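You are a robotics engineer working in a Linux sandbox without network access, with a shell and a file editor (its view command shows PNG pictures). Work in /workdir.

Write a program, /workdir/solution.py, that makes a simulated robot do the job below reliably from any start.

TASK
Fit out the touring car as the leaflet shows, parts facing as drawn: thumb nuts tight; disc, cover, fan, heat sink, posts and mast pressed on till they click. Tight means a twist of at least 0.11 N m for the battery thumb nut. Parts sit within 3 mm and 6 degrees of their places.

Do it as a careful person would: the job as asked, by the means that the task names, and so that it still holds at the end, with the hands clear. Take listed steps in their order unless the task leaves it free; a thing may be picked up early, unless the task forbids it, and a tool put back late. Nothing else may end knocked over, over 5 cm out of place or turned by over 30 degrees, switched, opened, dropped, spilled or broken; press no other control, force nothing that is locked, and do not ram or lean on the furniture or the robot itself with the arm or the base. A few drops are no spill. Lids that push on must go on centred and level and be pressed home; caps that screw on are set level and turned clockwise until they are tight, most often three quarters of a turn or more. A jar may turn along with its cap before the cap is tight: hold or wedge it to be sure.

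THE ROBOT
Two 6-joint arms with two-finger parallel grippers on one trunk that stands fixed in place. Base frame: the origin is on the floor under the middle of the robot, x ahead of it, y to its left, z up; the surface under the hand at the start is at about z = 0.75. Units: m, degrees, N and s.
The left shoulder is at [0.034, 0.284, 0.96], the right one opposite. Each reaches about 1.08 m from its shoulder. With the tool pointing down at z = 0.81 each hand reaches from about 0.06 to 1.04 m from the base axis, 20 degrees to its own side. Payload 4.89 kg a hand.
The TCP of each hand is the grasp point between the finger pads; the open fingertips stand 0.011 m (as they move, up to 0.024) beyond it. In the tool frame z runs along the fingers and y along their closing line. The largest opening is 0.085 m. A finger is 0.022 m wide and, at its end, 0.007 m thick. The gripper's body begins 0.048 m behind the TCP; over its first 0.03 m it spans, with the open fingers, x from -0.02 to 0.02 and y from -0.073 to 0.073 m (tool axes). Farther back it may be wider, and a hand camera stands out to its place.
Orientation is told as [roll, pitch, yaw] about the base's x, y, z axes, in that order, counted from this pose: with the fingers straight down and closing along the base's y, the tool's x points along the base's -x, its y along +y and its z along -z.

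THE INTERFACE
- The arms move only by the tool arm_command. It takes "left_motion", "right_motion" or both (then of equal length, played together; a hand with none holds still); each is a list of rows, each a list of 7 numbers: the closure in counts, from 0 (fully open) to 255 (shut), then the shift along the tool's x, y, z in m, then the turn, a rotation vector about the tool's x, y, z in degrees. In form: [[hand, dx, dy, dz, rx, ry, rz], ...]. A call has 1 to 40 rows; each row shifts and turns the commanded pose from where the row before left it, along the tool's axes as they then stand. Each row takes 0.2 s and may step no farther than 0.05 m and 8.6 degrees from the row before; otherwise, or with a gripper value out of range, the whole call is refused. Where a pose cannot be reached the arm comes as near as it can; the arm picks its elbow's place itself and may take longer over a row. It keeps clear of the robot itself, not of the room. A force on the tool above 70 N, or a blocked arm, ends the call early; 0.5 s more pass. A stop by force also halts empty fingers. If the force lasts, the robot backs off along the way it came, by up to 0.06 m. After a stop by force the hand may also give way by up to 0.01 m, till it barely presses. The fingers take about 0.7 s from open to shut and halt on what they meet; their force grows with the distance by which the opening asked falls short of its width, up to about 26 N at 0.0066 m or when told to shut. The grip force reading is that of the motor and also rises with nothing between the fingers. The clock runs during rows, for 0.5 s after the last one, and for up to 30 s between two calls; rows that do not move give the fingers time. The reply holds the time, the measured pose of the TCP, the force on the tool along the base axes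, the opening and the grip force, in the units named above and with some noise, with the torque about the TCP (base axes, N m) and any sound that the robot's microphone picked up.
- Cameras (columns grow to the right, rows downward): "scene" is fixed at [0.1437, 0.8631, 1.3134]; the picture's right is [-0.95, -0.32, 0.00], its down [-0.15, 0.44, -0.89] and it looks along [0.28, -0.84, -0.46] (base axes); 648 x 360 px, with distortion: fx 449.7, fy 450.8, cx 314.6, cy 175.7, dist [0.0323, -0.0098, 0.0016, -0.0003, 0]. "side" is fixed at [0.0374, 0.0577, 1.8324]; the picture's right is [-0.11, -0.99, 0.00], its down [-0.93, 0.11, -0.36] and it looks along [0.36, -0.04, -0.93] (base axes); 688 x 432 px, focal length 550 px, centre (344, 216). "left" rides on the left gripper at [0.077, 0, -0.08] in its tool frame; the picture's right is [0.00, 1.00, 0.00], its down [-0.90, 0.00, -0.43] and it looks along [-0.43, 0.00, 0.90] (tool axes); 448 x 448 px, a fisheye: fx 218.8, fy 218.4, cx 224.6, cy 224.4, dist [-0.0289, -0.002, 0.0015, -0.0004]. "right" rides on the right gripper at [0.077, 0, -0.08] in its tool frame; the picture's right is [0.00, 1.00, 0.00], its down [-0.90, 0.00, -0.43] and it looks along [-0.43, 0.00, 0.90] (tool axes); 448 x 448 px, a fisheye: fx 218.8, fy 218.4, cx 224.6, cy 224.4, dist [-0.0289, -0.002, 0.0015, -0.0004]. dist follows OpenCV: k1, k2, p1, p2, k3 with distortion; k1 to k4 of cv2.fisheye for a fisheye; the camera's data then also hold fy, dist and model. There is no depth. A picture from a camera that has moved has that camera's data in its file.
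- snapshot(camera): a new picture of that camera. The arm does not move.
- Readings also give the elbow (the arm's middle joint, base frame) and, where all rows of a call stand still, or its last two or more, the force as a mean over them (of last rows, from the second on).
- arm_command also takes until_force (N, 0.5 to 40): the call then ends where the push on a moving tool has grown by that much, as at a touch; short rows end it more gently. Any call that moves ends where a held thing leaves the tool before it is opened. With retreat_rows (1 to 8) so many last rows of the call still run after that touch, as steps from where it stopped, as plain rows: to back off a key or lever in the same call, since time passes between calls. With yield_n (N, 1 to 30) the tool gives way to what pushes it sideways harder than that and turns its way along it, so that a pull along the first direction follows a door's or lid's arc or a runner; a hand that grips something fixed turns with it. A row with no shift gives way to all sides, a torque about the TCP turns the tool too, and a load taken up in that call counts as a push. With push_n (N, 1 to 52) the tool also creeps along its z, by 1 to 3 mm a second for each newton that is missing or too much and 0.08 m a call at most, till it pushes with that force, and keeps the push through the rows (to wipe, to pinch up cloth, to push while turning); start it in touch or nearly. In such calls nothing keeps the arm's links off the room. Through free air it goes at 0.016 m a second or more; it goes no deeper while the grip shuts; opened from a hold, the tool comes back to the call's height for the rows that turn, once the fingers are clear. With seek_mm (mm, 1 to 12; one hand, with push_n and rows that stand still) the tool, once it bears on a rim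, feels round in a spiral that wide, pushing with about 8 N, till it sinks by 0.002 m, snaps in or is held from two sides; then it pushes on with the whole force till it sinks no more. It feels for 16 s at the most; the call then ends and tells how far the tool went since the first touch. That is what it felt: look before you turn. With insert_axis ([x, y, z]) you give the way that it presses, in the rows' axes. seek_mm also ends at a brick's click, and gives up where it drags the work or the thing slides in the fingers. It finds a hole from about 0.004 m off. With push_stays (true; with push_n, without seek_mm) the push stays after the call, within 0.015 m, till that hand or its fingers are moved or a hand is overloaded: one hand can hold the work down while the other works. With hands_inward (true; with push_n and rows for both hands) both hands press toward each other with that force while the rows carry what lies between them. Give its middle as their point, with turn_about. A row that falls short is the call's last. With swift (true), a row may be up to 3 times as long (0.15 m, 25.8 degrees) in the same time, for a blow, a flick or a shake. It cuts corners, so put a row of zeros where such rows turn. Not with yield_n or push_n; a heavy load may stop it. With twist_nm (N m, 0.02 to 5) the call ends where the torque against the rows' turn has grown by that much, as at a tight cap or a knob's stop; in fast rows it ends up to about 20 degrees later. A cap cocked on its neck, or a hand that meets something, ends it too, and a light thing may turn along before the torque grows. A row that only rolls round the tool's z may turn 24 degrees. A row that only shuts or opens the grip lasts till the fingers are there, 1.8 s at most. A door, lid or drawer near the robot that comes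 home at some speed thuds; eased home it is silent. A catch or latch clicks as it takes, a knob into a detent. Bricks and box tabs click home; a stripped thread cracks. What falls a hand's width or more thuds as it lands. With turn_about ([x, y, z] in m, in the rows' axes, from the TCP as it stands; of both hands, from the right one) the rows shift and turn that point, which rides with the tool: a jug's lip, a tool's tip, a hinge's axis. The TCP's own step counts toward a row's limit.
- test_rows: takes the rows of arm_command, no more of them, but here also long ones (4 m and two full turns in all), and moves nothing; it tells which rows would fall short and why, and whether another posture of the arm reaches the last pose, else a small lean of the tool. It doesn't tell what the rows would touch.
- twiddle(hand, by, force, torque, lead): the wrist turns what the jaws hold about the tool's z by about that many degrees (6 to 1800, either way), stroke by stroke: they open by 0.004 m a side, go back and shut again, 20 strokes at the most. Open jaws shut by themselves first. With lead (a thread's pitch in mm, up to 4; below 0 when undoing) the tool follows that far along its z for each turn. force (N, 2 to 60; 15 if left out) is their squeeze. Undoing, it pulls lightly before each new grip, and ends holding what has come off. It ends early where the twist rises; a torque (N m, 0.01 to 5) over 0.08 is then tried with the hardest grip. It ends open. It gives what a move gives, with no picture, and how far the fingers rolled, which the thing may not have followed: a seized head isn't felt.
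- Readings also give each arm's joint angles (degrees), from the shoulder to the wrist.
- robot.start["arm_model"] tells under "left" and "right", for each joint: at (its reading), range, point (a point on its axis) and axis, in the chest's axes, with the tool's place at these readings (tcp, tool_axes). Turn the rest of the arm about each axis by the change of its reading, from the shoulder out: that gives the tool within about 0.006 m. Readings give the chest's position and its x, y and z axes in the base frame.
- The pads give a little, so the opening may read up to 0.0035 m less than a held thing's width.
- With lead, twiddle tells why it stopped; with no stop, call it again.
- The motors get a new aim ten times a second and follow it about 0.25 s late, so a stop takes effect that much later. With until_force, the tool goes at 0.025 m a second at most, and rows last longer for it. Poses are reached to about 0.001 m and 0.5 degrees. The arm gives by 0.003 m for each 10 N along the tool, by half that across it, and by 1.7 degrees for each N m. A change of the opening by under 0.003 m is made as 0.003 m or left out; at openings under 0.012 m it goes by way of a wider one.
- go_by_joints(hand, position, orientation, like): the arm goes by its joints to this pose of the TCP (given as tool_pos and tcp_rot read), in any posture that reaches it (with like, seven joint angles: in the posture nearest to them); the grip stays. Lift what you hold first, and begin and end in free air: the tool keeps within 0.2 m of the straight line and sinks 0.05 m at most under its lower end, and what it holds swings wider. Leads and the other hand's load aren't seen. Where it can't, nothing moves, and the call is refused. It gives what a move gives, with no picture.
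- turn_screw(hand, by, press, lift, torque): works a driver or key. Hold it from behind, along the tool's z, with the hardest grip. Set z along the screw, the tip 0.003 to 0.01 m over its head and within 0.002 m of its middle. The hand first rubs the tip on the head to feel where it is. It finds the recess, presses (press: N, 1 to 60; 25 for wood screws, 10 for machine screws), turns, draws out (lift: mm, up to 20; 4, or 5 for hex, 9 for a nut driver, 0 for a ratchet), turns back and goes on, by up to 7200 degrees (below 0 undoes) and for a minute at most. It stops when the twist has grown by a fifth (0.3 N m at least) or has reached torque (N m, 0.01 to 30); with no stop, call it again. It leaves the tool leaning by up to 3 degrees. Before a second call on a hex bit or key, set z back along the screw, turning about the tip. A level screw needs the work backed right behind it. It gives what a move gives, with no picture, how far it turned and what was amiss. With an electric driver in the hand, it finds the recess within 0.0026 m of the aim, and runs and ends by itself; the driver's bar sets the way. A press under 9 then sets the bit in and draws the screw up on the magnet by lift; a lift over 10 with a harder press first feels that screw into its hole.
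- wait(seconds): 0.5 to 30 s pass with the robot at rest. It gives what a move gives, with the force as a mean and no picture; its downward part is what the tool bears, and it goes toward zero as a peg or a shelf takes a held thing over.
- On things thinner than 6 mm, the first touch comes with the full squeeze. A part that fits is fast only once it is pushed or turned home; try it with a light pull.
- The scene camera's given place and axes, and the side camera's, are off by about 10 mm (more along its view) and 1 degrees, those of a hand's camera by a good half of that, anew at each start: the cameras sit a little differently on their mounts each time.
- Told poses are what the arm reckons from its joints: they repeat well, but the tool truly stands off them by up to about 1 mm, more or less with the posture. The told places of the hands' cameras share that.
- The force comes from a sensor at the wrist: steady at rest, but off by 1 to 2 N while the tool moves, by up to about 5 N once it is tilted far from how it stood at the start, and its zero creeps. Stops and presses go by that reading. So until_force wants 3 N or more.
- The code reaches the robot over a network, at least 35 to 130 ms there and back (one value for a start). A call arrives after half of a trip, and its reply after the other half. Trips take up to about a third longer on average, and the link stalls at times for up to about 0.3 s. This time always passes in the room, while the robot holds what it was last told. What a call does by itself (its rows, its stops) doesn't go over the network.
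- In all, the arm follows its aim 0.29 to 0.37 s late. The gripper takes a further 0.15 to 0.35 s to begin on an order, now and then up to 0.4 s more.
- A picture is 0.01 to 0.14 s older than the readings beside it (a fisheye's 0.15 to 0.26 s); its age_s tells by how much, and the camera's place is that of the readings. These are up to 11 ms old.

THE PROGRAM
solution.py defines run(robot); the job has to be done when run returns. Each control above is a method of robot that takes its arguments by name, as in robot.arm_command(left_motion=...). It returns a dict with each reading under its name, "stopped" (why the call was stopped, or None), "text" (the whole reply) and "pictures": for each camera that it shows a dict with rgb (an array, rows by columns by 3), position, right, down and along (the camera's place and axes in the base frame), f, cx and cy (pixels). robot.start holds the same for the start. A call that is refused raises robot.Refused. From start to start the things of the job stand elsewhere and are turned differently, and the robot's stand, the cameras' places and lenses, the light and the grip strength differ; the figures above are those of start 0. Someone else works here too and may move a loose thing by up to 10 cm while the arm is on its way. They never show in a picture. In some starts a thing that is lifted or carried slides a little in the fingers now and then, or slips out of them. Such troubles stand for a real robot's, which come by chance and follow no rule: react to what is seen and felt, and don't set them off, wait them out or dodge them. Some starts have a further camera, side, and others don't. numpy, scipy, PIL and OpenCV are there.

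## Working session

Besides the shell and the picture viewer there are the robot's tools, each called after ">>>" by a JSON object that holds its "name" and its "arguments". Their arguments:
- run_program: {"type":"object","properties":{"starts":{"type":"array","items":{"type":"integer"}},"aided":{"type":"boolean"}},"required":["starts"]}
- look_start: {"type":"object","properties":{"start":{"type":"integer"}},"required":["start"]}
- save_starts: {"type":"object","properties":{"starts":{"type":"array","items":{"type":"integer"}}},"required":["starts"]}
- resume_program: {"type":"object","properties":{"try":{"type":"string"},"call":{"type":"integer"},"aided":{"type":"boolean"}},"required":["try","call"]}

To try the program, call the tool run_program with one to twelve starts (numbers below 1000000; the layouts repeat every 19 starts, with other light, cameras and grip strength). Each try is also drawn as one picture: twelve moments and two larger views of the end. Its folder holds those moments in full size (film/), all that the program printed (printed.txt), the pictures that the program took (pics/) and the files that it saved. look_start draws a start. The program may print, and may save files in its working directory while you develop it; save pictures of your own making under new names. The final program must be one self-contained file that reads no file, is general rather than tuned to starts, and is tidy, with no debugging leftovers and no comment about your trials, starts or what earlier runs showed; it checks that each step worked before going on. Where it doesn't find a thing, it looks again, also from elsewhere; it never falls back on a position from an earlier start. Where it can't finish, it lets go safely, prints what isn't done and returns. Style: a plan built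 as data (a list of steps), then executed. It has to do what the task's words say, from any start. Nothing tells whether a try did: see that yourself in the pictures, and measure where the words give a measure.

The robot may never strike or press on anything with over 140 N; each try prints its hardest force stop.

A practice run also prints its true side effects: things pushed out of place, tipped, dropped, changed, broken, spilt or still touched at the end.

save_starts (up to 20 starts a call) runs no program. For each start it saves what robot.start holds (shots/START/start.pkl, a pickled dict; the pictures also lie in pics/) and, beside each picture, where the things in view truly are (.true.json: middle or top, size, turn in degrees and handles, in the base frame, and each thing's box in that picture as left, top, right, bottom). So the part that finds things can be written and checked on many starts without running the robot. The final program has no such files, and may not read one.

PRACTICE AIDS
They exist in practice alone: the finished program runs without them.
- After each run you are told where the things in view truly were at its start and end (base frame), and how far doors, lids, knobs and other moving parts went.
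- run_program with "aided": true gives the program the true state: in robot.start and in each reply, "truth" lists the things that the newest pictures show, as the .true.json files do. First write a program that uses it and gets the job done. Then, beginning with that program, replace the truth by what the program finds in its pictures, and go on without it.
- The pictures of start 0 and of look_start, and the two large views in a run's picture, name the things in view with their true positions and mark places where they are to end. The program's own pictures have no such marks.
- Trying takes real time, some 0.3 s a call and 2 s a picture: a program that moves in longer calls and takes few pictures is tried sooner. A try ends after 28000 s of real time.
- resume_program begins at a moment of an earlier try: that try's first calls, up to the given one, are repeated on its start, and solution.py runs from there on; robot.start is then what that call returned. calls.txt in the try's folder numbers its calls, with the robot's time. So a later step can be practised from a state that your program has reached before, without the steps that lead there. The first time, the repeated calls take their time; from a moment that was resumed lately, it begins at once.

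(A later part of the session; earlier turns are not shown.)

>>> {"name": "run_program", "arguments": {"starts": [4020,4021,4022,4023,4024,4025,4026,4027,4028,4029]}}

```text
start 4020: the program ran to its end; ended at 1814 s after 924 calls; force stops 0; side effects: none; picture: runs/037_start4020/film.png
truly, at the start (base frame, m): car servo middle [0.671, 0.2, 0.77], turned 78.0 degrees; car receiver middle [0.321, 0.363, 0.758], turned -20.0 degrees; car speed controller middle [0.662, 0.128, 0.769], turned -91.0 degrees; car motor middle [0.635, -0.36, 0.768], turned 55.0 degrees; race battery middle [0.489, -0.276, 0.778], turned -91.0 degrees; battery strap middle [0.359, -0.199, 0.772], turned -87.0 degrees; foam bumper middle [0.381, 0.24, 0.775], turned 88.0 degrees; bumper plate middle [0.429, 0.082, 0.772], turned -56.0 degrees; lap transponder middle [0.399, -0.297, 0.772], turned -4.0 degrees; servo disc middle [0.424, 0.153, 0.77], turned 55.0 degrees; receiver cover middle [0.661, 0.308, 0.767], turned 69.0 degrees; cooling fan middle [0.688, 0.385, 0.755], turned 137.0 degrees; motor heat sink middle [0.324, -0.077, 0.766], turned 37.0 degrees; battery thumb nut middle [0.468, -0.127, 0.771], turned -115.0 degrees; battery thumb nut middle [0.31, 0.011, 0.755], turned -88.0 degrees; body shell post middle [0.457, 0.313, 0.773], turned 18.0 degrees
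truly, at the end (base frame, m): car servo middle [0.507, 0.147, 0.815], turned -90.0 degrees; car receiver middle [0.506, 0.097, 0.803], turned -90.0 degrees; car speed controller middle [0.507, 0.05, 0.805], turned -90.0 degrees; car motor middle [0.516, 0.003, 0.813], turned -90.0 degrees; race battery middle [0.576, 0.075, 0.807], turned -90.0 degrees; battery strap middle [0.576, 0.076, 0.826], turned -90.0 degrees; foam bumper middle [0.542, 0.268, 0.804], turned -90.0 degrees; bumper plate middle [0.542, 0.259, 0.819], turned -90.0 degrees; lap transponder middle [0.578, 0.16, 0.801], turned 90.0 degrees; servo disc middle [0.507, 0.157, 0.836], turned 83.0 degrees; receiver cover middle [0.507, 0.097, 0.809], turned 90.0 degrees; cooling fan middle [0.507, 0.05, 0.819], turned 90.0 degrees; motor heat sink middle [0.511, 0.003, 0.83], turned 90.0 degrees; battery thumb nut middle [0.576, 0.136, 0.829], turned -159.0 degrees; battery thumb nut middle [0.576, 0.016, 0.829], turned -74.0 degrees; body shell post middle [0.512, 0.26, 0.839], turned 168.0 degrees
seated: the motor at x = -73, y = 32 mm on the car
seated: the speed controller at x = -25, y = 36 mm on the car
seated: the receiver at x = 21, y = 36 mm on the car
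seated: the servo at x = 72, y = 36 mm on the car
clicked on: the heat sink at x = -73, y = 32 mm on the car
clicked on: the fan at x = -25, y = 36 mm on the car
clicked on: the cover at x = 21, y = 36 mm on the car
clicked on: the disc at x = 81.8, y = 36 mm on the car
seated: the foam bumper at x = 191.6, y = 0 mm on the car
seated: the transponder at x = 85, y = -36 mm on the car
seated: the battery at x = 0, y = -33 mm on the car
seated: the bumper plate at x = 184, y = 0 mm on the car
seated: the strap at x = 0, y = -33 mm on the car
tight: the thumb nut at x = 60, y = -33 mm on the car
tight: the thumb nut at x = -60, y = -33 mm on the car
clicked on: the mast at x = -87, y = -49 mm on the car
clicked on: the post at x = 184, y = 30 mm on the car
clicked on: the post at x = 184, y = -30 mm on the car
clicked on: the post at x = -150, y = 28 mm on the car
clicked on: the post at x = -150, y = -28 mm on the car
all parts are fitted

start 4021: the program ran to its end; ended at 2076 s after 1099 calls; force stops 0; side effects: none; picture: runs/037_start4021/film.png
truly, at the start (base frame, m): car servo middle [0.441, 0.228, 0.76], turned 65.0 degrees; car receiver middle [0.839, 0.051, 0.758], turned -79.0 degrees; car speed controller middle [0.77, 0.153, 0.776], turned -4.0 degrees; car motor middle [0.868, -0.291, 0.768], turned 164.0 degrees; race battery middle [0.719, -0.514, 0.772], turned 52.0 degrees; battery strap middle [0.511, -0.238, 0.772], turned -109.0 degrees; foam bumper middle [0.529, 0.05, 0.775], turned -53.0 degrees; bumper plate middle [0.464, -0.074, 0.756], turned 4.0 degrees; lap transponder middle [0.445, -0.262, 0.756], turned 60.0 degrees; servo disc middle [0.856, 0.179, 0.754], turned -65.0 degrees; receiver cover middle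 [0.775, 0.252, 0.772], turned -86.0 degrees; cooling fan middle [0.478, 0.156, 0.762], turned -97.0 degrees; motor heat sink middle [0.795, -0.389, 0.774], turned 57.0 degrees; battery thumb nut middle [0.638, -0.235, 0.771], turned 83.0 degrees; battery thumb nut middle [0.79, -0.28, 0.773], turned 152.0 degrees; body shell post middle [0.589, 0.235, 0.773], turned -104.0 degrees
truly, at the end (base frame, m): car servo middle [0.657, -0.003, 0.815], turned -90.0 degrees; car receiver middle [0.657, -0.054, 0.803], turned -90.0 degrees; car speed controller middle [0.657, -0.1, 0.805], turned -90.0 degrees; car motor middle [0.666, -0.148, 0.813], turned -90.0 degrees; race battery middle [0.726, -0.075, 0.807], turned -90.0 degrees; battery strap middle [0.726, -0.076, 0.826], turned -90.0 degrees; foam bumper middle [0.694, 0.116, 0.804], turned -90.0 degrees; bumper plate middle [0.694, 0.108, 0.819], turned -90.0 degrees; lap transponder middle [0.729, 0.01, 0.801], turned 90.0 degrees; servo disc middle [0.657, 0.007, 0.836], turned -64.0 degrees; receiver cover middle [0.657, -0.054, 0.809], turned -90.0 degrees; cooling fan middle [0.657, -0.1, 0.819], turned -90.0 degrees; motor heat sink middle [0.661, -0.148, 0.83], turned 90.0 degrees; battery thumb nut middle [0.726, -0.015, 0.829], turned 58.0 degrees; battery thumb nut middle [0.726, -0.135, 0.829], turned -48.0 degrees; body shell post middle [0.721, -0.225, 0.865], turned -129.0 degrees
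seated: the motor at x = -73, y = 32 mm on the car
seated: the speed controller at x = -25, y = 36 mm on the car
seated: the receiver at x = 21, y = 36 mm on the car
seated: the servo at x = 72, y = 36 mm on the car
clicked on: the heat sink at x = -73, y = 32 mm on the car
clicked on: the fan at x = -25, y = 36 mm on the car
clicked on: the cover at x = 21, y = 36 mm on the car
clicked on: the disc at x = 81.8, y = 36 mm on the car
seated: the foam bumper at x = 191.6, y = 0 mm on the car
seated: the transponder at x = 85, y = -36 mm on the car
seated: the battery at x = 0, y = -33 mm on the car
seated: the bumper plate at x = 184, y = 0 mm on the car
seated: the strap at x = 0, y = -33 mm on the car
tight: the thumb nut at x = 60, y = -33 mm on the car
tight: the thumb nut at x = -60, y = -33 mm on the car
clicked on: the mast at x = -87, y = -49 mm on the car
clicked on: the post at x = 184, y = 30 mm on the car
clicked on: the post at x = 184, y = -30 mm on the car
clicked on: the post at x = -150, y = 28 mm on the car
clicked on: the post at x = -150, y = -28 mm on the car
all parts are fitted

start 4022: the program ran to its end; ended at 1866 s after 968 calls; force stops 0; side effects: none; picture: runs/037_start4022/film.png
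truly, at the start (base frame, m): car servo middle [0.463, 0.331, 0.77], turned 40.0 degrees; car receiver middle [0.818, 0.216, 0.758], turned -85.0 degrees; car speed controller middle [0.744, 0.333, 0.776], turned -20.0 degrees; car motor middle [0.655, -0.269, 0.784], turned 173.0 degrees; race battery middle [0.818, -0.331, 0.774], turned -69.0 degrees; battery strap middle [0.509, -0.104, 0.772], turned -122.0 degrees; foam bumper middle [0.54, 0.2, 0.775], turned -65.0 degrees; bumper plate middle [0.547, 0.024, 0.772], turned 116.0 degrees; lap transponder middle [0.79, -0.187, 0.772], turned 38.0 degrees; servo disc middle [0.68, 0.418, 0.77], turned -29.0 degrees; receiver cover middle [0.829, 0.319, 0.756], turned -113.0 degrees; cooling fan middle [0.627, 0.305, 0.771], turned -77.0 degrees; motor heat sink middle [0.67, -0.365, 0.758], turned -120.0 degrees; battery thumb nut middle [0.588, -0.125, 0.771], turned -93.0 degrees; battery thumb nut middle [0.534, -0.359, 0.755], turned -150.0 degrees; body shell post middle [0.569, 0.307, 0.773], turned 26.0 degrees
truly, at the end (base frame, m): car servo middle [0.657, 0.146, 0.815], turned -90.0 degrees; car receiver middle [0.657, 0.096, 0.803], turned -90.0 degrees; car speed controller middle [0.657, 0.049, 0.805], turned -90.0 degrees; car motor middle [0.666, 0.002, 0.813], turned -90.0 degrees; race battery middle [0.726, 0.075, 0.807], turned -90.0 degrees; battery strap middle [0.726, 0.075, 0.826], turned -90.0 degrees; foam bumper middle [0.693, 0.267, 0.804], turned -90.0 degrees; bumper plate middle [0.693, 0.259, 0.819], turned 90.0 degrees; lap transponder middle [0.729, 0.16, 0.801], turned 90.0 degrees; servo disc middle [0.657, 0.156, 0.836], turned -58.0 degrees; receiver cover middle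 [0.657, 0.096, 0.809], turned -91.0 degrees; cooling fan middle [0.657, 0.049, 0.819], turned -90.0 degrees; motor heat sink middle [0.661, 0.002, 0.83], turned -91.0 degrees; battery thumb nut middle [0.726, 0.135, 0.829], turned -92.0 degrees; battery thumb nut middle [0.726, 0.015, 0.829], turned -150.0 degrees; body shell post middle [0.663, 0.259, 0.839], turned 105.0 degrees
seated: the motor at x = -73, y = 32 mm on the car
seated: the speed controller at x = -25, y = 36 mm on the car
seated: the receiver at x = 21, y = 36 mm on the car
seated: the servo at x = 72, y = 36 mm on the car
clicked on: the heat sink at x = -73, y = 32 mm on the car
clicked on: the fan at x = -25, y = 36 mm on the car
clicked on: the cover at x = 21, y = 36 mm on the car
clicked on: the disc at x = 81.8, y = 36 mm on the car
seated: the foam bumper at x = 191.6, y = 0 mm on the car
seated: the transponder at x = 85, y = -36 mm on the car
seated: the battery at x = 0, y = -33 mm on the car
seated: the bumper plate at x = 184, y = 0 mm on the car
seated: the strap at x = 0, y = -33 mm on the car
tight: the thumb nut at x = 60, y = -33 mm on the car
tight: the thumb nut at x = -60, y = -33 mm on the car
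clicked on: the mast at x = -87, y = -49 mm on the car
clicked on: the post at x = 184, y = 30 mm on the car
clicked on: the post at x = 184, y = -30 mm on the car
clicked on: the post at x = -150, y = 28 mm on the car
clicked on: the post at x = -150, y = -28 mm on the car
all parts are fitted

start 4023: the program ran to its end; ended at 2040 s after 1064 calls; force stops 0; side effects: none; picture: runs/037_start4023/film.png
truly, at the start (base frame, m): car servo middle [0.549, 0.301, 0.786], turned -156.0 degrees; car receiver middle [0.622, 0.01, 0.774], turned -90.0 degrees; car speed controller middle [0.316, 0.317, 0.76], turned -145.0 degrees; car motor middle [0.717, -0.335, 0.768], turned 119.0 degrees; race battery middle [0.347, -0.401, 0.778], turned 132.0 degrees; battery strap middle [0.351, -0.215, 0.772], turned -139.0 degrees; foam bumper middle [0.329, 0.084, 0.769], turned 5.0 degrees; bumper plate middle [0.346, -0.042, 0.772], turned 139.0 degrees; lap transponder middle [0.528, -0.44, 0.756], turned 111.0 degrees; servo disc middle [0.674, 0.054, 0.754], turned 84.0 degrees; receiver cover middle [0.444, 0.159, 0.772], turned -35.0 degrees; cooling fan middle [0.681, 0.294, 0.755], turned 172.0 degrees; motor heat sink middle [0.468, -0.471, 0.758], turned -54.0 degrees; battery thumb nut middle [0.45, -0.231, 0.771], turned 54.0 degrees; battery thumb nut middle [0.579, -0.452, 0.755], turned -46.0 degrees; body shell post middle [0.42, 0.24, 0.789], turned -90.0 degrees
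truly, at the end (base frame, m): car servo middle [0.506, 0.046, 0.815], turned -90.0 degrees; car receiver middle [0.507, -0.004, 0.803], turned -90.0 degrees; car speed controller middle [0.507, -0.05, 0.805], turned 91.0 degrees; car motor middle [0.516, -0.098, 0.813], turned -90.0 degrees; race battery middle [0.576, -0.025, 0.807], turned -90.0 degrees; battery strap middle [0.576, -0.026, 0.826], turned -90.0 degrees; foam bumper middle [0.542, 0.167, 0.804], turned -90.0 degrees; bumper plate middle [0.542, 0.159, 0.819], turned 90.0 degrees; lap transponder middle [0.578, 0.06, 0.801], turned 91.0 degrees; servo disc middle [0.506, 0.056, 0.836], turned 53.0 degrees; receiver cover middle [0.507, -0.004, 0.809], turned 90.0 degrees; cooling fan middle [0.507, -0.05, 0.819], turned 90.0 degrees; motor heat sink middle [0.511, -0.098, 0.83], turned 90.0 degrees; battery thumb nut middle [0.576, 0.035, 0.829], turned 28.0 degrees; battery thumb nut middle [0.576, -0.085, 0.829], turned -80.0 degrees; body shell post middle [0.516, -0.175, 0.865], turned -67.0 degrees
seated: the motor at x = -73, y = 32 mm on the car
seated: the speed controller at x = -25, y = 36 mm on the car
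seated: the receiver at x = 21, y = 36 mm on the car
seated: the servo at x = 72, y = 36 mm on the car
clicked on: the heat sink at x = -73, y = 32 mm on the car
clicked on: the fan at x = -25, y = 36 mm on the car
clicked on: the cover at x = 21, y = 36 mm on the car
clicked on: the disc at x = 81.8, y = 36 mm on the car
seated: the foam bumper at x = 191.6, y = 0 mm on the car
seated: the transponder at x = 85, y = -36 mm on the car
seated: the battery at x = 0, y = -33 mm on the car
seated: the bumper plate at x = 184, y = 0 mm on the car
seated: the strap at x = 0, y = -33 mm on the car
tight: the thumb nut at x = 60, y = -33 mm on the car
tight: the thumb nut at x = -60, y = -33 mm on the car
clicked on: the mast at x = -87, y = -49 mm on the car
clicked on: the post at x = 184, y = 30 mm on the car
clicked on: the post at x = 184, y = -30 mm on the car
clicked on: the post at x = -150, y = 28 mm on the car
clicked on: the post at x = -150, y = -28 mm on the car
all parts are fitted

start 4024: the program ran to its end; ended at 1987 s after 1071 calls; force stops 0; side effects: none; picture: runs/037_start4024/film.png
truly, at the start (base frame, m): car servo middle [0.788, 0.093, 0.77], turned 18.0 degrees; car receiver middle [0.73, 0.191, 0.774], turned 120.0 degrees; car speed controller middle [0.543, -0.05, 0.776], turned 109.0 degrees; car motor middle [0.846, -0.302, 0.768], turned 169.0 degrees; race battery middle [0.444, -0.377, 0.778], turned 180.0 degrees; battery strap middle [0.443, -0.184, 0.772], turned 57.0 degrees; foam bumper middle [0.434, 0.11, 0.774], turned -60.0 degrees; bumper plate middle [0.647, 0.21, 0.772], turned -167.0 degrees; lap transponder middle [0.657, -0.211, 0.772], turned -89.0 degrees; servo disc middle [0.727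, 0.288, 0.77], turned 121.0 degrees; receiver cover middle [0.645, 0.32, 0.772], turned -90.0 degrees; cooling fan middle [0.784, 0.291, 0.755], turned 168.0 degrees; motor heat sink middle [0.613, -0.306, 0.774], turned -166.0 degrees; battery thumb nut middle [0.577, -0.223, 0.771], turned 92.0 degrees; battery thumb nut middle [0.746, -0.172, 0.771], turned 29.0 degrees; body shell post middle [0.529, 0.212, 0.773], turned 116.0 degrees
truly, at the end (base frame, m): car servo middle [0.608, 0.047, 0.815], turned -90.0 degrees; car receiver middle [0.607, -0.004, 0.803], turned 89.0 degrees; car speed controller middle [0.607, -0.05, 0.805], turned 90.0 degrees; car motor middle [0.616, -0.098, 0.813], turned -90.0 degrees; race battery middle [0.677, -0.026, 0.807], turned -90.0 degrees; battery strap middle [0.677, -0.025, 0.826], turned 90.0 degrees; foam bumper middle [0.644, 0.167, 0.804], turned -90.0 degrees; bumper plate middle [0.643, 0.159, 0.819], turned -90.0 degrees; lap transponder middle [0.68, 0.06, 0.801], turned -90.0 degrees; servo disc middle [0.608, 0.057, 0.836], turned 83.0 degrees; receiver cover middle [0.607, -0.004, 0.809], turned -90.0 degrees; cooling fan middle [0.607, -0.05, 0.819], turned -180.0 degrees; motor heat sink middle [0.611, -0.098, 0.83], turned -90.0 degrees; battery thumb nut middle [0.676, -0.085, 0.829], turned 106.0 degrees; battery thumb nut middle [0.676, 0.035, 0.829], turned 12.0 degrees; body shell post middle [0.614, 0.159, 0.839], turned 117.0 degrees
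seated: the motor at x = -73, y = 32 mm on the car
speed controller: it slipped out of the fingers
speed controller: the fingers met something on their way to it
seated: the speed controller at x = -25, y = 36 mm on the car
seated: the receiver at x = 21, y = 36 mm on the car
seated: the servo at x = 72, y = 36 mm on the car
clicked on: the heat sink at x = -73, y = 32 mm on the car
clicked on: the fan at x = -25, y = 36 mm on the car
clicked on: the cover at x = 21, y = 36 mm on the car
clicked on: the disc at x = 81.8, y = 36 mm on the car
seated: the foam bumper at x = 191.6, y = 0 mm on the car
seated: the transponder at x = 85, y = -36 mm on the car
seated: the battery at x = 0, y = -33 mm on the car
seated: the bumper plate at x = 184, y = 0 mm on the car
seated: the strap at x = 0, y = -33 mm on the car
tight: the thumb nut at x = 60, y = -33 mm on the car
tight: the thumb nut at x = -60, y = -33 mm on the car
mast: the right arm did not arrive: stopped in row 17 (right hand): the held thing left the tool; the commanded pose is now the measured one
clicked on: the mast at x = -87, y = -49 mm on the car
clicked on: the post at x = 184, y = 30 mm on the car
clicked on: the post at x = 184, y = -30 mm on the car
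clicked on: the post at x = -150, y = 28 mm on the car
clicked on: the post at x = -150, y = -28 mm on the car
all parts are fitted

start 4025: the program ran to its end; ended at 1901 s after 1009 calls; force stops 0; side effects: none; picture: runs/037_start4025/film.png
truly, at the start (base frame, m): car servo middle [0.737, 0.4, 0.786], turned -139.0 degrees; car receiver middle [0.769, 0.292, 0.758], turned -160.0 degrees; car speed controller middle [0.407, 0.079, 0.766], turned -107.0 degrees; car motor middle [0.805, -0.224, 0.768], turned -1.0 degrees; race battery middle [0.6, -0.373, 0.771], turned 113.0 degrees; battery strap middle [0.486, -0.071, 0.772], turned 56.0 degrees; foam bumper middle [0.513, 0.21, 0.775], turned -56.0 degrees; bumper plate middle [0.763, -0.043, 0.756], turned 179.0 degrees; lap transponder middle [0.662, -0.129, 0.772], turned 14.0 degrees; servo disc middle [0.796, 0.355, 0.754], turned -7.0 degrees; receiver cover middle [0.722, 0.238, 0.772], turned 177.0 degrees; cooling fan middle [0.73, 0.125, 0.771], turned 170.0 degrees; motor heat sink middle [0.468, -0.24, 0.774], turned 89.0 degrees; battery thumb nut middle [0.582, -0.09, 0.771], turned 1.0 degrees; battery thumb nut middle [0.716, -0.362, 0.755], turned -31.0 degrees; body shell post middle [0.522, 0.359, 0.774], turned 66.0 degrees
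truly, at the end (base frame, m): car servo middle [0.606, 0.147, 0.815], turned -90.0 degrees; car receiver middle [0.607, 0.096, 0.803], turned -90.0 degrees; car speed controller middle [0.607, 0.05, 0.805], turned 90.0 degrees; car motor middle [0.616, 0.002, 0.813], turned -90.0 degrees; race battery middle [0.675, 0.075, 0.807], turned -90.0 degrees; battery strap middle [0.676, 0.076, 0.826], turned 90.0 degrees; foam bumper middle [0.642, 0.268, 0.804], turned -90.0 degrees; bumper plate middle [0.642, 0.259, 0.819], turned 90.0 degrees; lap transponder middle [0.678, 0.16, 0.801], turned 90.0 degrees; servo disc middle [0.606, 0.157, 0.836], turned -46.0 degrees; receiver cover middle [0.607, 0.096, 0.809], turned -90.0 degrees; cooling fan middle [0.607, 0.05, 0.819], turned 90.0 degrees; motor heat sink middle [0.611, 0.002, 0.83], turned 90.0 degrees; battery thumb nut middle [0.676, 0.135, 0.829], turned -27.0 degrees; battery thumb nut middle [0.676, 0.015, 0.829], turned -18.0 degrees; body shell post middle [0.673, 0.259, 0.839], turned 21.0 degrees
seated: the motor at x = -73, y = 32 mm on the car
seated: the speed controller at x = -25, y = 36 mm on the car
seated: the receiver at x = 21, y = 36 mm on the car
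seated: the servo at x = 72, y = 36 mm on the car
clicked on: the heat sink at x = -73, y = 32 mm on the car
clicked on: the fan at x = -25, y = 36 mm on the car
clicked on: the cover at x = 21, y = 36 mm on the car
clicked on: the disc at x = 81.8, y = 36 mm on the car
seated: the foam bumper at x = 191.6, y = 0 mm on the car
seated: the transponder at x = 85, y = -36 mm on the car
seated: the battery at x = 0, y = -33 mm on the car
seated: the bumper plate at x = 184, y = 0 mm on the car
seated: the strap at x = 0, y = -33 mm on the car
tight: the thumb nut at x = 60, y = -33 mm on the car
tight: the thumb nut at x = -60, y = -33 mm on the car
clicked on: the mast at x = -87, y = -49 mm on the car
clicked on: the post at x = 184, y = 30 mm on the car
clicked on: the post at x = 184, y = -30 mm on the car
clicked on: the post at x = -150, y = 28 mm on the car
clicked on: the post at x = -150, y = -28 mm on the car
all parts are fitted

start 4026: the program ran to its end; ended at 2630 s after 1206 calls; force stops 0; side effects: none; picture: runs/037_start4026/film.png
truly, at the start (base frame, m): car servo middle [0.828, 0.407, 0.76], turned -2.0 degrees; car receiver middle [0.825, 0.248, 0.758], turned -61.0 degrees; car speed controller middle [0.461, 0.169, 0.76], turned 143.0 degrees; car motor middle [0.694, -0.372, 0.768], turned 78.0 degrees; race battery middle [0.596, -0.372, 0.771], turned 98.0 degrees; battery strap middle [0.66, -0.211, 0.772], turned 105.0 degrees; foam bumper middle [0.534, 0.252, 0.775], turned 178.0 degrees; bumper plate middle [0.53, 0.024, 0.772], turned 171.0 degrees; lap transponder middle [0.532, -0.094, 0.772], turned 7.0 degrees; servo disc middle [0.495, 0.387, 0.77], turned -66.0 degrees; receiver cover middle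 [0.766, 0.255, 0.772], turned 1.0 degrees; cooling fan middle [0.603, 0.115, 0.771], turned -53.0 degrees; motor heat sink middle [0.518, -0.268, 0.774], turned 44.0 degrees; battery thumb nut middle [0.599, -0.114, 0.771], turned 51.0 degrees; battery thumb nut middle [0.484, -0.167, 0.757], turned -91.0 degrees; body shell post middle [0.614, 0.385, 0.773], turned -12.0 degrees
truly, at the end (base frame, m): car servo middle [0.658, 0.146, 0.815], turned -90.0 degrees; car receiver middle [0.657, 0.096, 0.803], turned -90.0 degrees; car speed controller middle [0.658, 0.05, 0.805], turned 90.0 degrees; car motor middle [0.666, 0.002, 0.813], turned -90.0 degrees; race battery middle [0.726, 0.075, 0.807], turned -90.0 degrees; battery strap middle [0.727, 0.075, 0.826], turned 90.0 degrees; foam bumper middle [0.693, 0.266, 0.804], turned -90.0 degrees; bumper plate middle [0.693, 0.258, 0.819], turned 90.0 degrees; lap transponder middle [0.729, 0.159, 0.801], turned 90.0 degrees; servo disc middle [0.658, 0.156, 0.836], turned -59.0 degrees; receiver cover middle [0.657, 0.096, 0.809], turned -90.0 degrees; cooling fan middle [0.658, 0.05, 0.819], turned 0.0 degrees; motor heat sink middle [0.661, 0.002, 0.83], turned 90.0 degrees; battery thumb nut middle [0.726, 0.135, 0.829], turned -4.0 degrees; battery thumb nut middle [0.726, 0.015, 0.829], turned -149.0 degrees; body shell post middle [0.663, 0.259, 0.839], turned 96.0 degrees
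seated: the motor at x = -73, y = 32 mm on the car
seated: the speed controller at x = -25, y = 36 mm on the car
seated: the receiver at x = 21, y = 36 mm on the car
servo: the left arm did not arrive: stopped in row 6 (left hand): the held thing left the tool; the commanded pose is now the measured one
seated: the servo at x = 72, y = 36 mm on the car
clicked on: the heat sink at x = -73, y = 32 mm on the car
clicked on: the fan at x = -25, y = 36 mm on the car
cover: the fingers did not close on it
clicked on: the cover at x = 21, y = 36 mm on the car
clicked on: the disc at x = 81.8, y = 36 mm on the car
seated: the foam bumper at x = 191.6, y = 0 mm on the car
seated: the transponder at x = 85, y = -36 mm on the car
battery: it did not go in
seated: the battery at x = 0, y = -33 mm on the car
seated: the bumper plate at x = 184, y = 0 mm on the car
seated: the strap at x = 0, y = -33 mm on the car
tight: the thumb nut at x = 60, y = -33 mm on the car
tight: the thumb nut at x = -60, y = -33 mm on the car
clicked on: the mast at x = -87, y = -49 mm on the car
clicked on: the post at x = 184, y = 30 mm on the car
clicked on: the post at x = 184, y = -30 mm on the car
clicked on: the post at x = -150, y = 28 mm on the car
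clicked on: the post at x = -150, y = -28 mm on the car
all parts are fitted

start 4027: the program ran to its end; ended at 1972 s after 1047 calls; force stops 0; side effects: none; picture: runs/037_start4027/film.png
truly, at the start (base frame, m): car servo middle [0.734, 0.004, 0.76], turned 65.0 degrees; car receiver middle [0.59, 0.286, 0.774], turned -94.0 degrees; car speed controller middle [0.44, 0.103, 0.776], turned 159.0 degrees; car motor middle [0.588, -0.17, 0.784], turned 147.0 degrees; race battery middle [0.395, -0.168, 0.778], turned 169.0 degrees; battery strap middle [0.397, -0.052, 0.772], turned -107.0 degrees; foam bumper middle [0.364, 0.226, 0.759], turned -6.0 degrees; bumper plate middle [0.367, 0.096, 0.756], turned -160.0 degrees; lap transponder middle [0.685, -0.354, 0.756], turned -38.0 degrees; servo disc middle [0.705, 0.414, 0.76], turned 92.0 degrees; receiver cover middle [0.457, 0.263, 0.772], turned -68.0 degrees; cooling fan middle [0.43, 0.188, 0.771], turned -170.0 degrees; motor heat sink middle [0.614, -0.258, 0.774], turned 24.0 degrees; battery thumb nut middle [0.474, -0.146, 0.771], turned -46.0 degrees; battery thumb nut middle [0.713, -0.171, 0.755], turned 7.0 degrees; body shell post middle [0.47, 0.34, 0.789], turned -90.0 degrees
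truly, at the end (base frame, m): car servo middle [0.557, 0.147, 0.815], turned -91.0 degrees; car receiver middle [0.557, 0.097, 0.803], turned -90.0 degrees; car speed controller middle [0.557, 0.05, 0.805], turned 90.0 degrees; car motor middle [0.565, 0.002, 0.813], turned -90.0 degrees; race battery middle [0.626, 0.075, 0.807], turned -90.0 degrees; battery strap middle [0.626, 0.075, 0.826], turned -90.0 degrees; foam bumper middle [0.592, 0.267, 0.804], turned -90.0 degrees; bumper plate middle [0.593, 0.259, 0.819], turned 90.0 degrees; lap transponder middle [0.629, 0.16, 0.801], turned -90.0 degrees; servo disc middle [0.557, 0.157, 0.836], turned 143.0 degrees; receiver cover middle [0.557, 0.096, 0.809], turned -90.0 degrees; cooling fan middle [0.557, 0.05, 0.819], turned 90.0 degrees; motor heat sink middle [0.561, 0.002, 0.83], turned 90.0 degrees; battery thumb nut middle [0.626, 0.135, 0.829], turned 2.0 degrees; battery thumb nut middle [0.626, 0.015, 0.829], turned -9.0 degrees; body shell post middle [0.562, 0.259, 0.839], turned -115.0 degrees
seated: the motor at x = -73, y = 32 mm on the car
seated: the speed controller at x = -25, y = 36 mm on the car
seated: the receiver at x = 21, y = 36 mm on the car
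seated: the servo at x = 72, y = 36 mm on the car
clicked on: the heat sink at x = -73, y = 32 mm on the car
clicked on: the fan at x = -25, y = 36 mm on the car
clicked on: the cover at x = 21, y = 36 mm on the car
clicked on: the disc at x = 81.8, y = 36 mm on the car
foam bumper: it slipped out of the fingers
seated: the foam bumper at x = 191.6, y = 0 mm on the car
seated: the transponder at x = 85, y = -36 mm on the car
seated: the battery at x = 0, y = -33 mm on the car
seated: the bumper plate at x = 184, y = 0 mm on the car
seated: the strap at x = 0, y = -33 mm on the car
tight: the thumb nut at x = 60, y = -33 mm on the car
tight: the thumb nut at x = -60, y = -33 mm on the car
clicked on: the mast at x = -87, y = -49 mm on the car
clicked on: the post at x = 184, y = 30 mm on the car
clicked on: the post at x = 184, y = -30 mm on the car
clicked on: the post at x = -150, y = 28 mm on the car
clicked on: the post at x = -150, y = -28 mm on the car
all parts are fitted

start 4028: the program ran to its end; ended at 1840 s after 986 calls; force stops 0; side effects: none; picture: runs/037_start4028/film.png
truly, at the start (base frame, m): car servo middle [0.689, 0.243, 0.77], turned -32.0 degrees; car receiver middle [0.327, 0.227, 0.767], turned -120.0 degrees; car speed controller middle [0.476, 0.236, 0.776], turned 165.0 degrees; car motor middle [0.356, -0.334, 0.784], turned 85.0 degrees; race battery middle [0.307, -0.175, 0.77], turned 81.0 degrees; battery strap middle [0.383, -0.1, 0.772], turned -90.0 degrees; foam bumper middle [0.644, 0.063, 0.775], turned 176.0 degrees; bumper plate middle [0.37, 0.078, 0.772], turned 65.0 degrees; lap transponder middle [0.386, -0.204, 0.772], turned 82.0 degrees; servo disc middle [0.495, 0.366, 0.77],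 turned -45.0 degrees; receiver cover middle [0.64, 0.322, 0.772], turned 32.0 degrees; cooling fan middle [0.634, 0.21, 0.771], turned 129.0 degrees; motor heat sink middle [0.68, -0.313, 0.758], turned 4.0 degrees; battery thumb nut middle [0.428, -0.17, 0.771], turned -119.0 degrees; battery thumb nut middle [0.558, -0.216, 0.771], turned -80.0 degrees; body shell post middle [0.449, 0.379, 0.773], turned -12.0 degrees
truly, at the end (base frame, m): car servo middle [0.507, 0.097, 0.815], turned -90.0 degrees; car receiver middle [0.507, 0.045, 0.803], turned -90.0 degrees; car speed controller middle [0.508, 0.0, 0.805], turned 90.0 degrees; car motor middle [0.517, -0.049, 0.813], turned -90.0 degrees; race battery middle [0.576, 0.025, 0.807], turned -90.0 degrees; battery strap middle [0.577, 0.024, 0.826], turned -90.0 degrees; foam bumper middle [0.544, 0.216, 0.804], turned -90.0 degrees; bumper plate middle [0.544, 0.208, 0.819], turned 90.0 degrees; lap transponder middle [0.579, 0.11, 0.801], turned 90.0 degrees; servo disc middle [0.507, 0.107, 0.836], turned -100.0 degrees; receiver cover middle [0.508, 0.046, 0.809], turned 90.0 degrees; cooling fan middle [0.508, 0.0, 0.819], turned -180.0 degrees; motor heat sink middle [0.512, -0.048, 0.83], turned 90.0 degrees; battery thumb nut middle [0.577, 0.085, 0.829], turned -179.0 degrees; battery thumb nut middle [0.577, -0.035, 0.829], turned -91.0 degrees; body shell post middle [0.572, -0.125, 0.865], turned 108.0 degrees
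seated: the motor at x = -73, y = 32 mm on the car
seated: the speed controller at x = -25, y = 36 mm on the car
seated: the receiver at x = 21, y = 36 mm on the car
seated: the servo at x = 72, y = 36 mm on the car
clicked on: the heat sink at x = -73, y = 32 mm on the car
clicked on: the fan at x = -25, y = 36 mm on the car
clicked on: the cover at x = 21, y = 36 mm on the car
clicked on: the disc at x = 81.8, y = 36 mm on the car
seated: the foam bumper at x = 191.6, y = 0 mm on the car
seated: the transponder at x = 85, y = -36 mm on the car
seated: the battery at x = 0, y = -33 mm on the car
seated: the bumper plate at x = 184, y = 0 mm on the car
seated: the strap at x = 0, y = -33 mm on the car
tight: the thumb nut at x = 60, y = -33 mm on the car
tight: the thumb nut at x = -60, y = -33 mm on the car
clicked on: the mast at x = -87, y = -49 mm on the car
clicked on: the post at x = 184, y = 30 mm on the car
clicked on: the post at x = 184, y = -30 mm on the car
clicked on: the post at x = -150, y = 28 mm on the car
clicked on: the post at x = -150, y = -28 mm on the car
all parts are fitted

start 4029: the program ran to its end; ended at 1992 s after 1052 calls; force stops 0; side effects: none; picture: runs/037_start4029/film.png
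truly, at the start (base frame, m): car servo middle [0.495, 0.229, 0.786], turned -103.0 degrees; car receiver middle [0.713, 0.211, 0.766], turned 14.0 degrees; car speed controller middle [0.72, 0.282, 0.76], turned -102.0 degrees; car motor middle [0.556, -0.407, 0.768], turned 104.0 degrees; race battery middle [0.552, -0.197, 0.778], turned 28.0 degrees; battery strap middle [0.433, -0.1, 0.772], turned -90.0 degrees; foam bumper middle [0.425, 0.175, 0.775], turned 0.0 degrees; bumper plate middle [0.495, -0.004, 0.772], turned 13.0 degrees; lap transponder middle [0.493, -0.286, 0.772], turned 101.0 degrees; servo disc middle [0.58, 0.234, 0.77], turned 103.0 degrees; receiver cover middle [0.614, 0.304, 0.772], turned 66.0 degrees; cooling fan middle [0.72, 0.333, 0.762], turned 90.0 degrees; motor heat sink middle [0.657, -0.378, 0.767], turned -124.0 degrees; battery thumb nut middle [0.468, -0.17, 0.771], turned 103.0 degrees; battery thumb nut middle [0.348, -0.009, 0.755], turned -8.0 degrees; body shell post middle [0.49, 0.358, 0.773], turned -11.0 degrees
truly, at the end (base frame, m): car servo middle [0.558, 0.097, 0.815], turned -90.0 degrees; car receiver middle [0.557, 0.046, 0.803], turned 90.0 degrees; car speed controller middle [0.558, -0.001, 0.805], turned -90.0 degrees; car motor middle [0.566, -0.048, 0.813], turned -90.0 degrees; race battery middle [0.627, 0.024, 0.807], turned -90.0 degrees; battery strap middle [0.627, 0.024, 0.826], turned -90.0 degrees; foam bumper middle [0.594, 0.216, 0.804], turned -90.0 degrees; bumper plate middle [0.594, 0.209, 0.819], turned 90.0 degrees; lap transponder middle [0.63, 0.109, 0.801], turned 90.0 degrees; servo disc middle [0.558, 0.107, 0.836], turned 93.0 degrees; receiver cover middle [0.557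, 0.046, 0.809], turned 90.0 degrees; cooling fan middle [0.558, -0.001, 0.819], turned 180.0 degrees; motor heat sink middle [0.561, -0.048, 0.83], turned -90.0 degrees; battery thumb nut middle [0.626, -0.035, 0.829], turned 123.0 degrees; battery thumb nut middle [0.627, 0.085, 0.829], turned -25.0 degrees; body shell post middle [0.624, 0.209, 0.839], turned 81.0 degrees
seated: the motor at x = -73, y = 32 mm on the car
seated: the speed controller at x = -25, y = 36 mm on the car
seated: the receiver at x = 21, y = 36 mm on the car
seated: the servo at x = 72, y = 36 mm on the car
clicked on: the heat sink at x = -73, y = 32 mm on the car
clicked on: the fan at x = -25, y = 36 mm on the car
clicked on: the cover at x = 21, y = 36 mm on the car
clicked on: the disc at x = 81.8, y = 36 mm on the car
seated: the foam bumper at x = 191.6, y = 0 mm on the car
transponder: the right hand has no room to grip it
seated: the transponder at x = 85, y = -36 mm on the car
seated: the battery at x = 0, y = -33 mm on the car
seated: the bumper plate at x = 184, y = 0 mm on the car
seated: the strap at x = 0, y = -33 mm on the car
tight: the thumb nut at x = 60, y = -33 mm on the car
tight: the thumb nut at x = -60, y = -33 mm on the car
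clicked on: the mast at x = -87, y = -49 mm on the car
clicked on: the post at x = 184, y = 30 mm on the car
clicked on: the post at x = 184, y = -30 mm on the car
clicked on: the post at x = -150, y = 28 mm on the car
clicked on: the post at x = -150, y = -28 mm on the car
all parts are fitted
```

```bash
cd /workdir && cat tmp/ends.py && ls runs/037_start4020 runs/037_start4020/film && ./py tmp/ends.py 037_4020 037_4021 037_4022 037_4023 037_4024 && cp tmp/o.png tmp/ends_a.png && ./py tmp/ends.py 037_4025 037_4026 037_4027 037_4028 037_4029 && cp tmp/o.png tmp/ends_b.png; cmp solution.py final_v11.py && echo same
```

```text
import sys,glob,cv2,numpy as np
ims=[]
for r in sys.argv[1:]:
    f=sorted(glob.glob(f'/workdir/runs/{r.replace("_","_start")}/film/*.png'))[-1]; im=cv2.imread(f); cv2.putText(im,r,(4,14),0,.5,(0,255,255)); ims.append(im)
while len(ims)%3: ims.append(0*ims[0])
cv2.imwrite('/workdir/tmp/o.png',np.vstack([np.hstack(ims[i:i+3]) for i in range(0,len(ims),3)]))
runs/037_start4020:
calls.txt
film
film.png
pics
printed.txt
solution.py

runs/037_start4020/film:
00_0s.png
01_47s.png
02_93s.png
03_180s.png
04_254s.png
05_403s.png
06_553s.png
07_807s.png
08_945s.png
09_1221s.png
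10_1507s.png
11_1814s.png
same
```

View /workdir/tmp/ends_a.png

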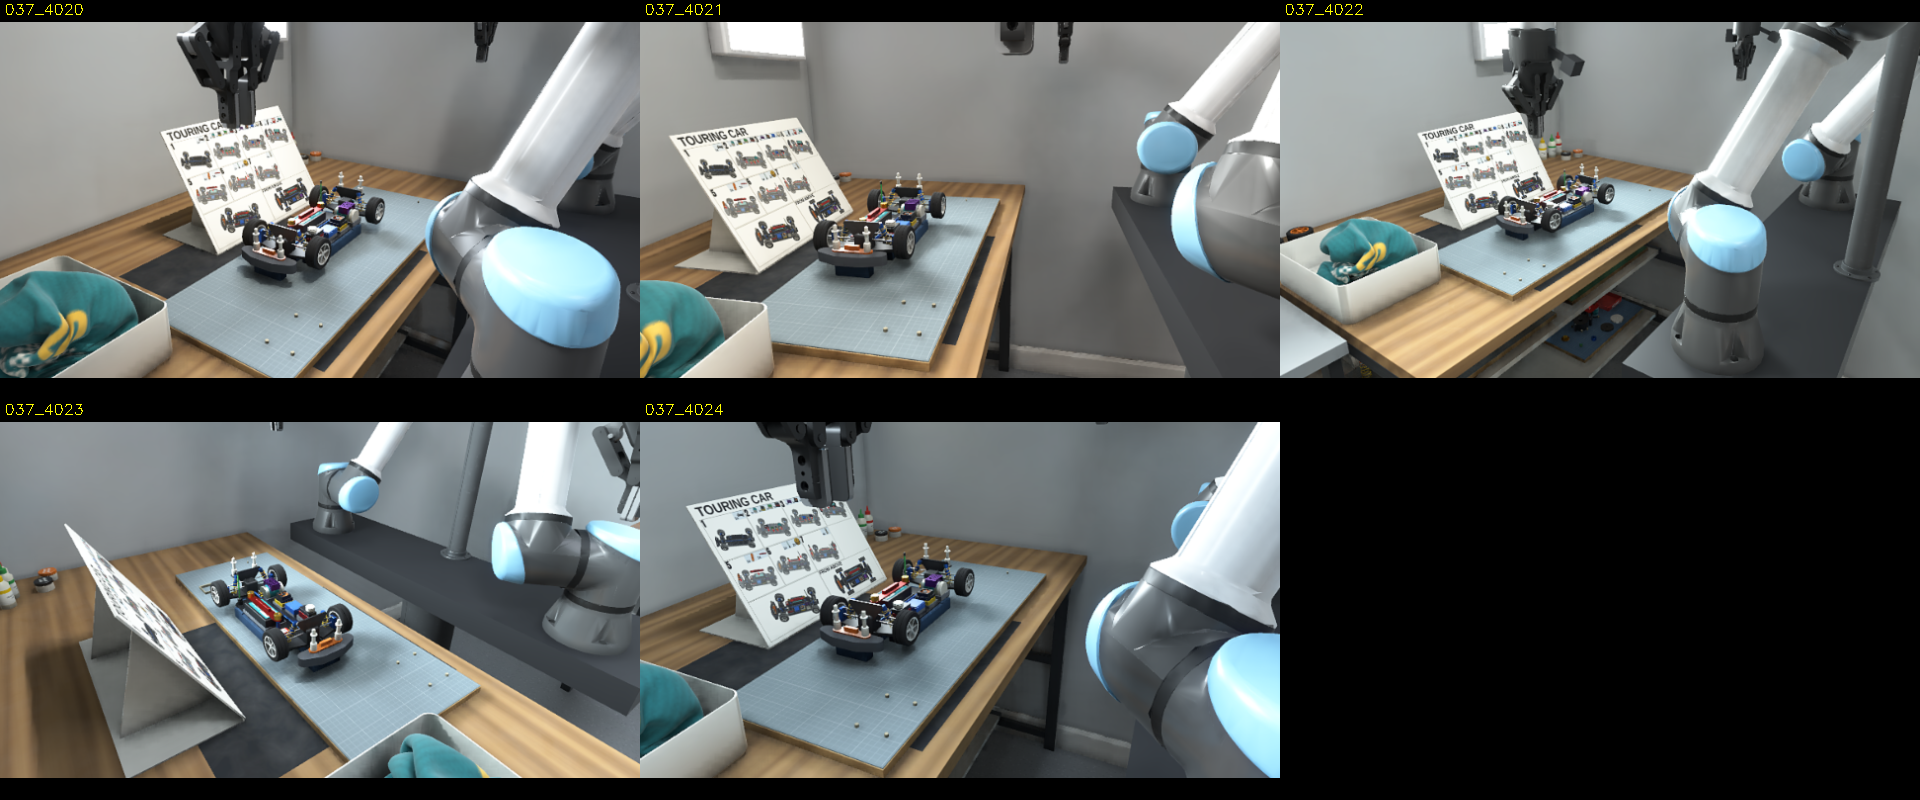

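View /workdir/tmp/ends_b.png

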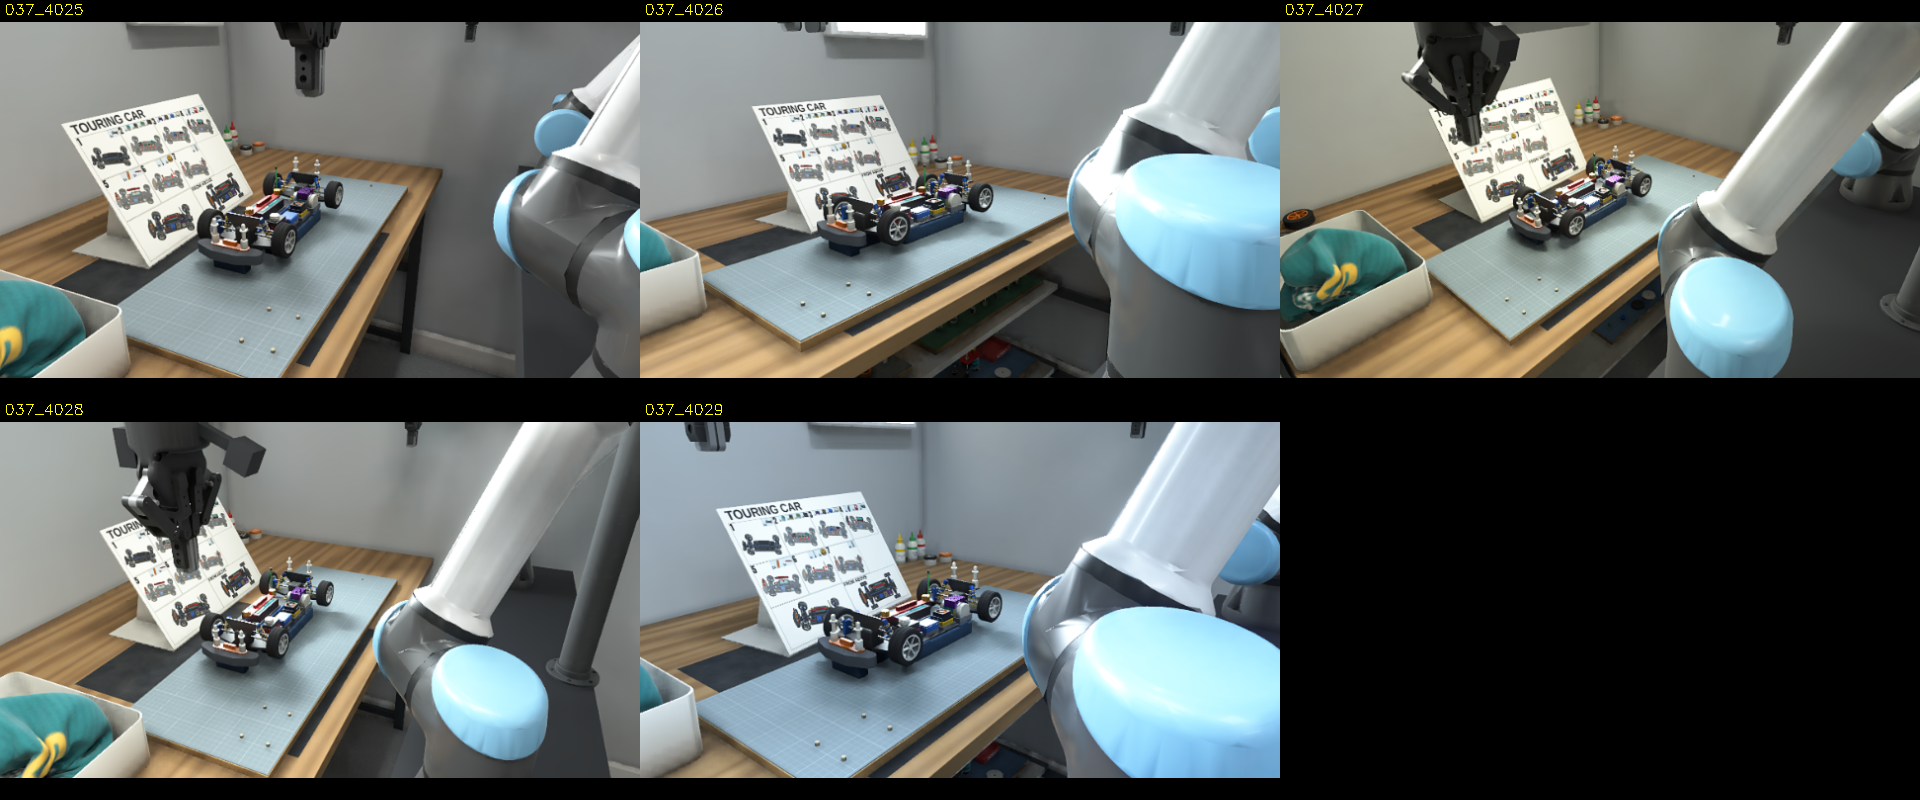

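```bash
cd /workdir && grep -n -i "twiddle" runs/037_start4020/calls.txt | cut -c1-400 | head -12; grep -n -i -B2 -A22 "def tighten\|twiddle" solution.py | sed -n 1,110p
```

```text
688:688 1157.2 s twiddle
689:689 1220.6 s twiddle
690:690 1246.3 s twiddle
750:750 1406.8 s twiddle
751:751 1469.8 s twiddle
752:752 1506.7 s twiddle
1020-        self.send(self.still(3))
1021-
1022:    def twiddle(self, degrees, torque, lead):
1023-        """Screw on what is between the fingers, and tell why that ended early, if it did."""
1024:        stopped = self.call(self.robot.twiddle, hand=self.side, by=degrees, torque=torque, lead=lead)
1025-        self.counts = counts_for(self.opening)
1026-        return stopped
1027-
1028-    def picture(self):
1029-        return View(self.robot.snapshot(camera=self.side)["pictures"][self.side], self)
1030-
1031-
1032-# ---------------------------------------------------------------------------------------------
1033-# Finding parts
1034-# ---------------------------------------------------------------------------------------------
1035-
1036-SIGHT_LINES = Rotation.random(150, random_state=0).apply(Z)
1037-FACES_UP = [SAME, turn(X, 180), turn(X, 90), turn(X, -90), turn(Y, 90), turn(Y, -90)]
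1038-# The share of its edges that a find needs, a view's say against a mark, and the seeds for each part.
1039-SEARCH_ROUNDS = (0.57, 2, 1), (0.55, 2, 2), (0.5, 1, 2), (0.44, 0.4, 3), (0.42, 0.2, 4), (0.36, 1, 4)
1040-THOROUGH_ROUNDS = (np.inf, 2, 8), (np.inf, 1, 8), (0.36, 0.2, 14)
1041-# The shares of its edges with which a part counts as seen from close by, and as seen beyond doubt.
1042-SEEN, PLAIN = 0.34, 0.55
1043-
1044-
1045-class Skin:
1046-    """Points on a kind's faces and edges, and the directions from which each is in sight."""
--
2508-        if arm.feel(tool) < 3:
2509-            for _ in range(4):
2510:                stopped = arm.twiddle(1080, NUT_TORQUE, NUT_PITCH)
2511-                if stopped or arm.tool[2, 3] - fingertip(16) < step.place[2] - 5.5:
2512-                    self.fast = "torque asked for" in str(stopped)
2513-                    break
2514-            if self.fast:
2515-                part.pose, self.on_car = placed(part.pose, step.place), True
2516-            elif step.misfit(part.pose)[1] < step.joint.resting / 2:
2517-                part.pose = part.pose @ turn(X, 180)
2518-        self.let_go(24)
2519-
2520-    def get_clear(self, park):
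2521-        """Set down what the hand may hold, and lift it off the work."""
2522-        arm = self.arm
2523-        if arm and arm not in self.cell.parked:
2524-            with suppress(Trouble):
2525-                if arm.gripping:
2526-                    arm.feel(raised(arm.tool, -150), force=3)
2527-                    self.let_go(min(max(arm.opening + 8, LEAST_OPENING), WIDE_OPEN))
2528-                arm.feel(raised(arm.tool, max(120 - arm.tool[2, 3], 5)), force=7)
2529-                if park:
2530-                    self.cell.park(arm)
2531-
2532-
```

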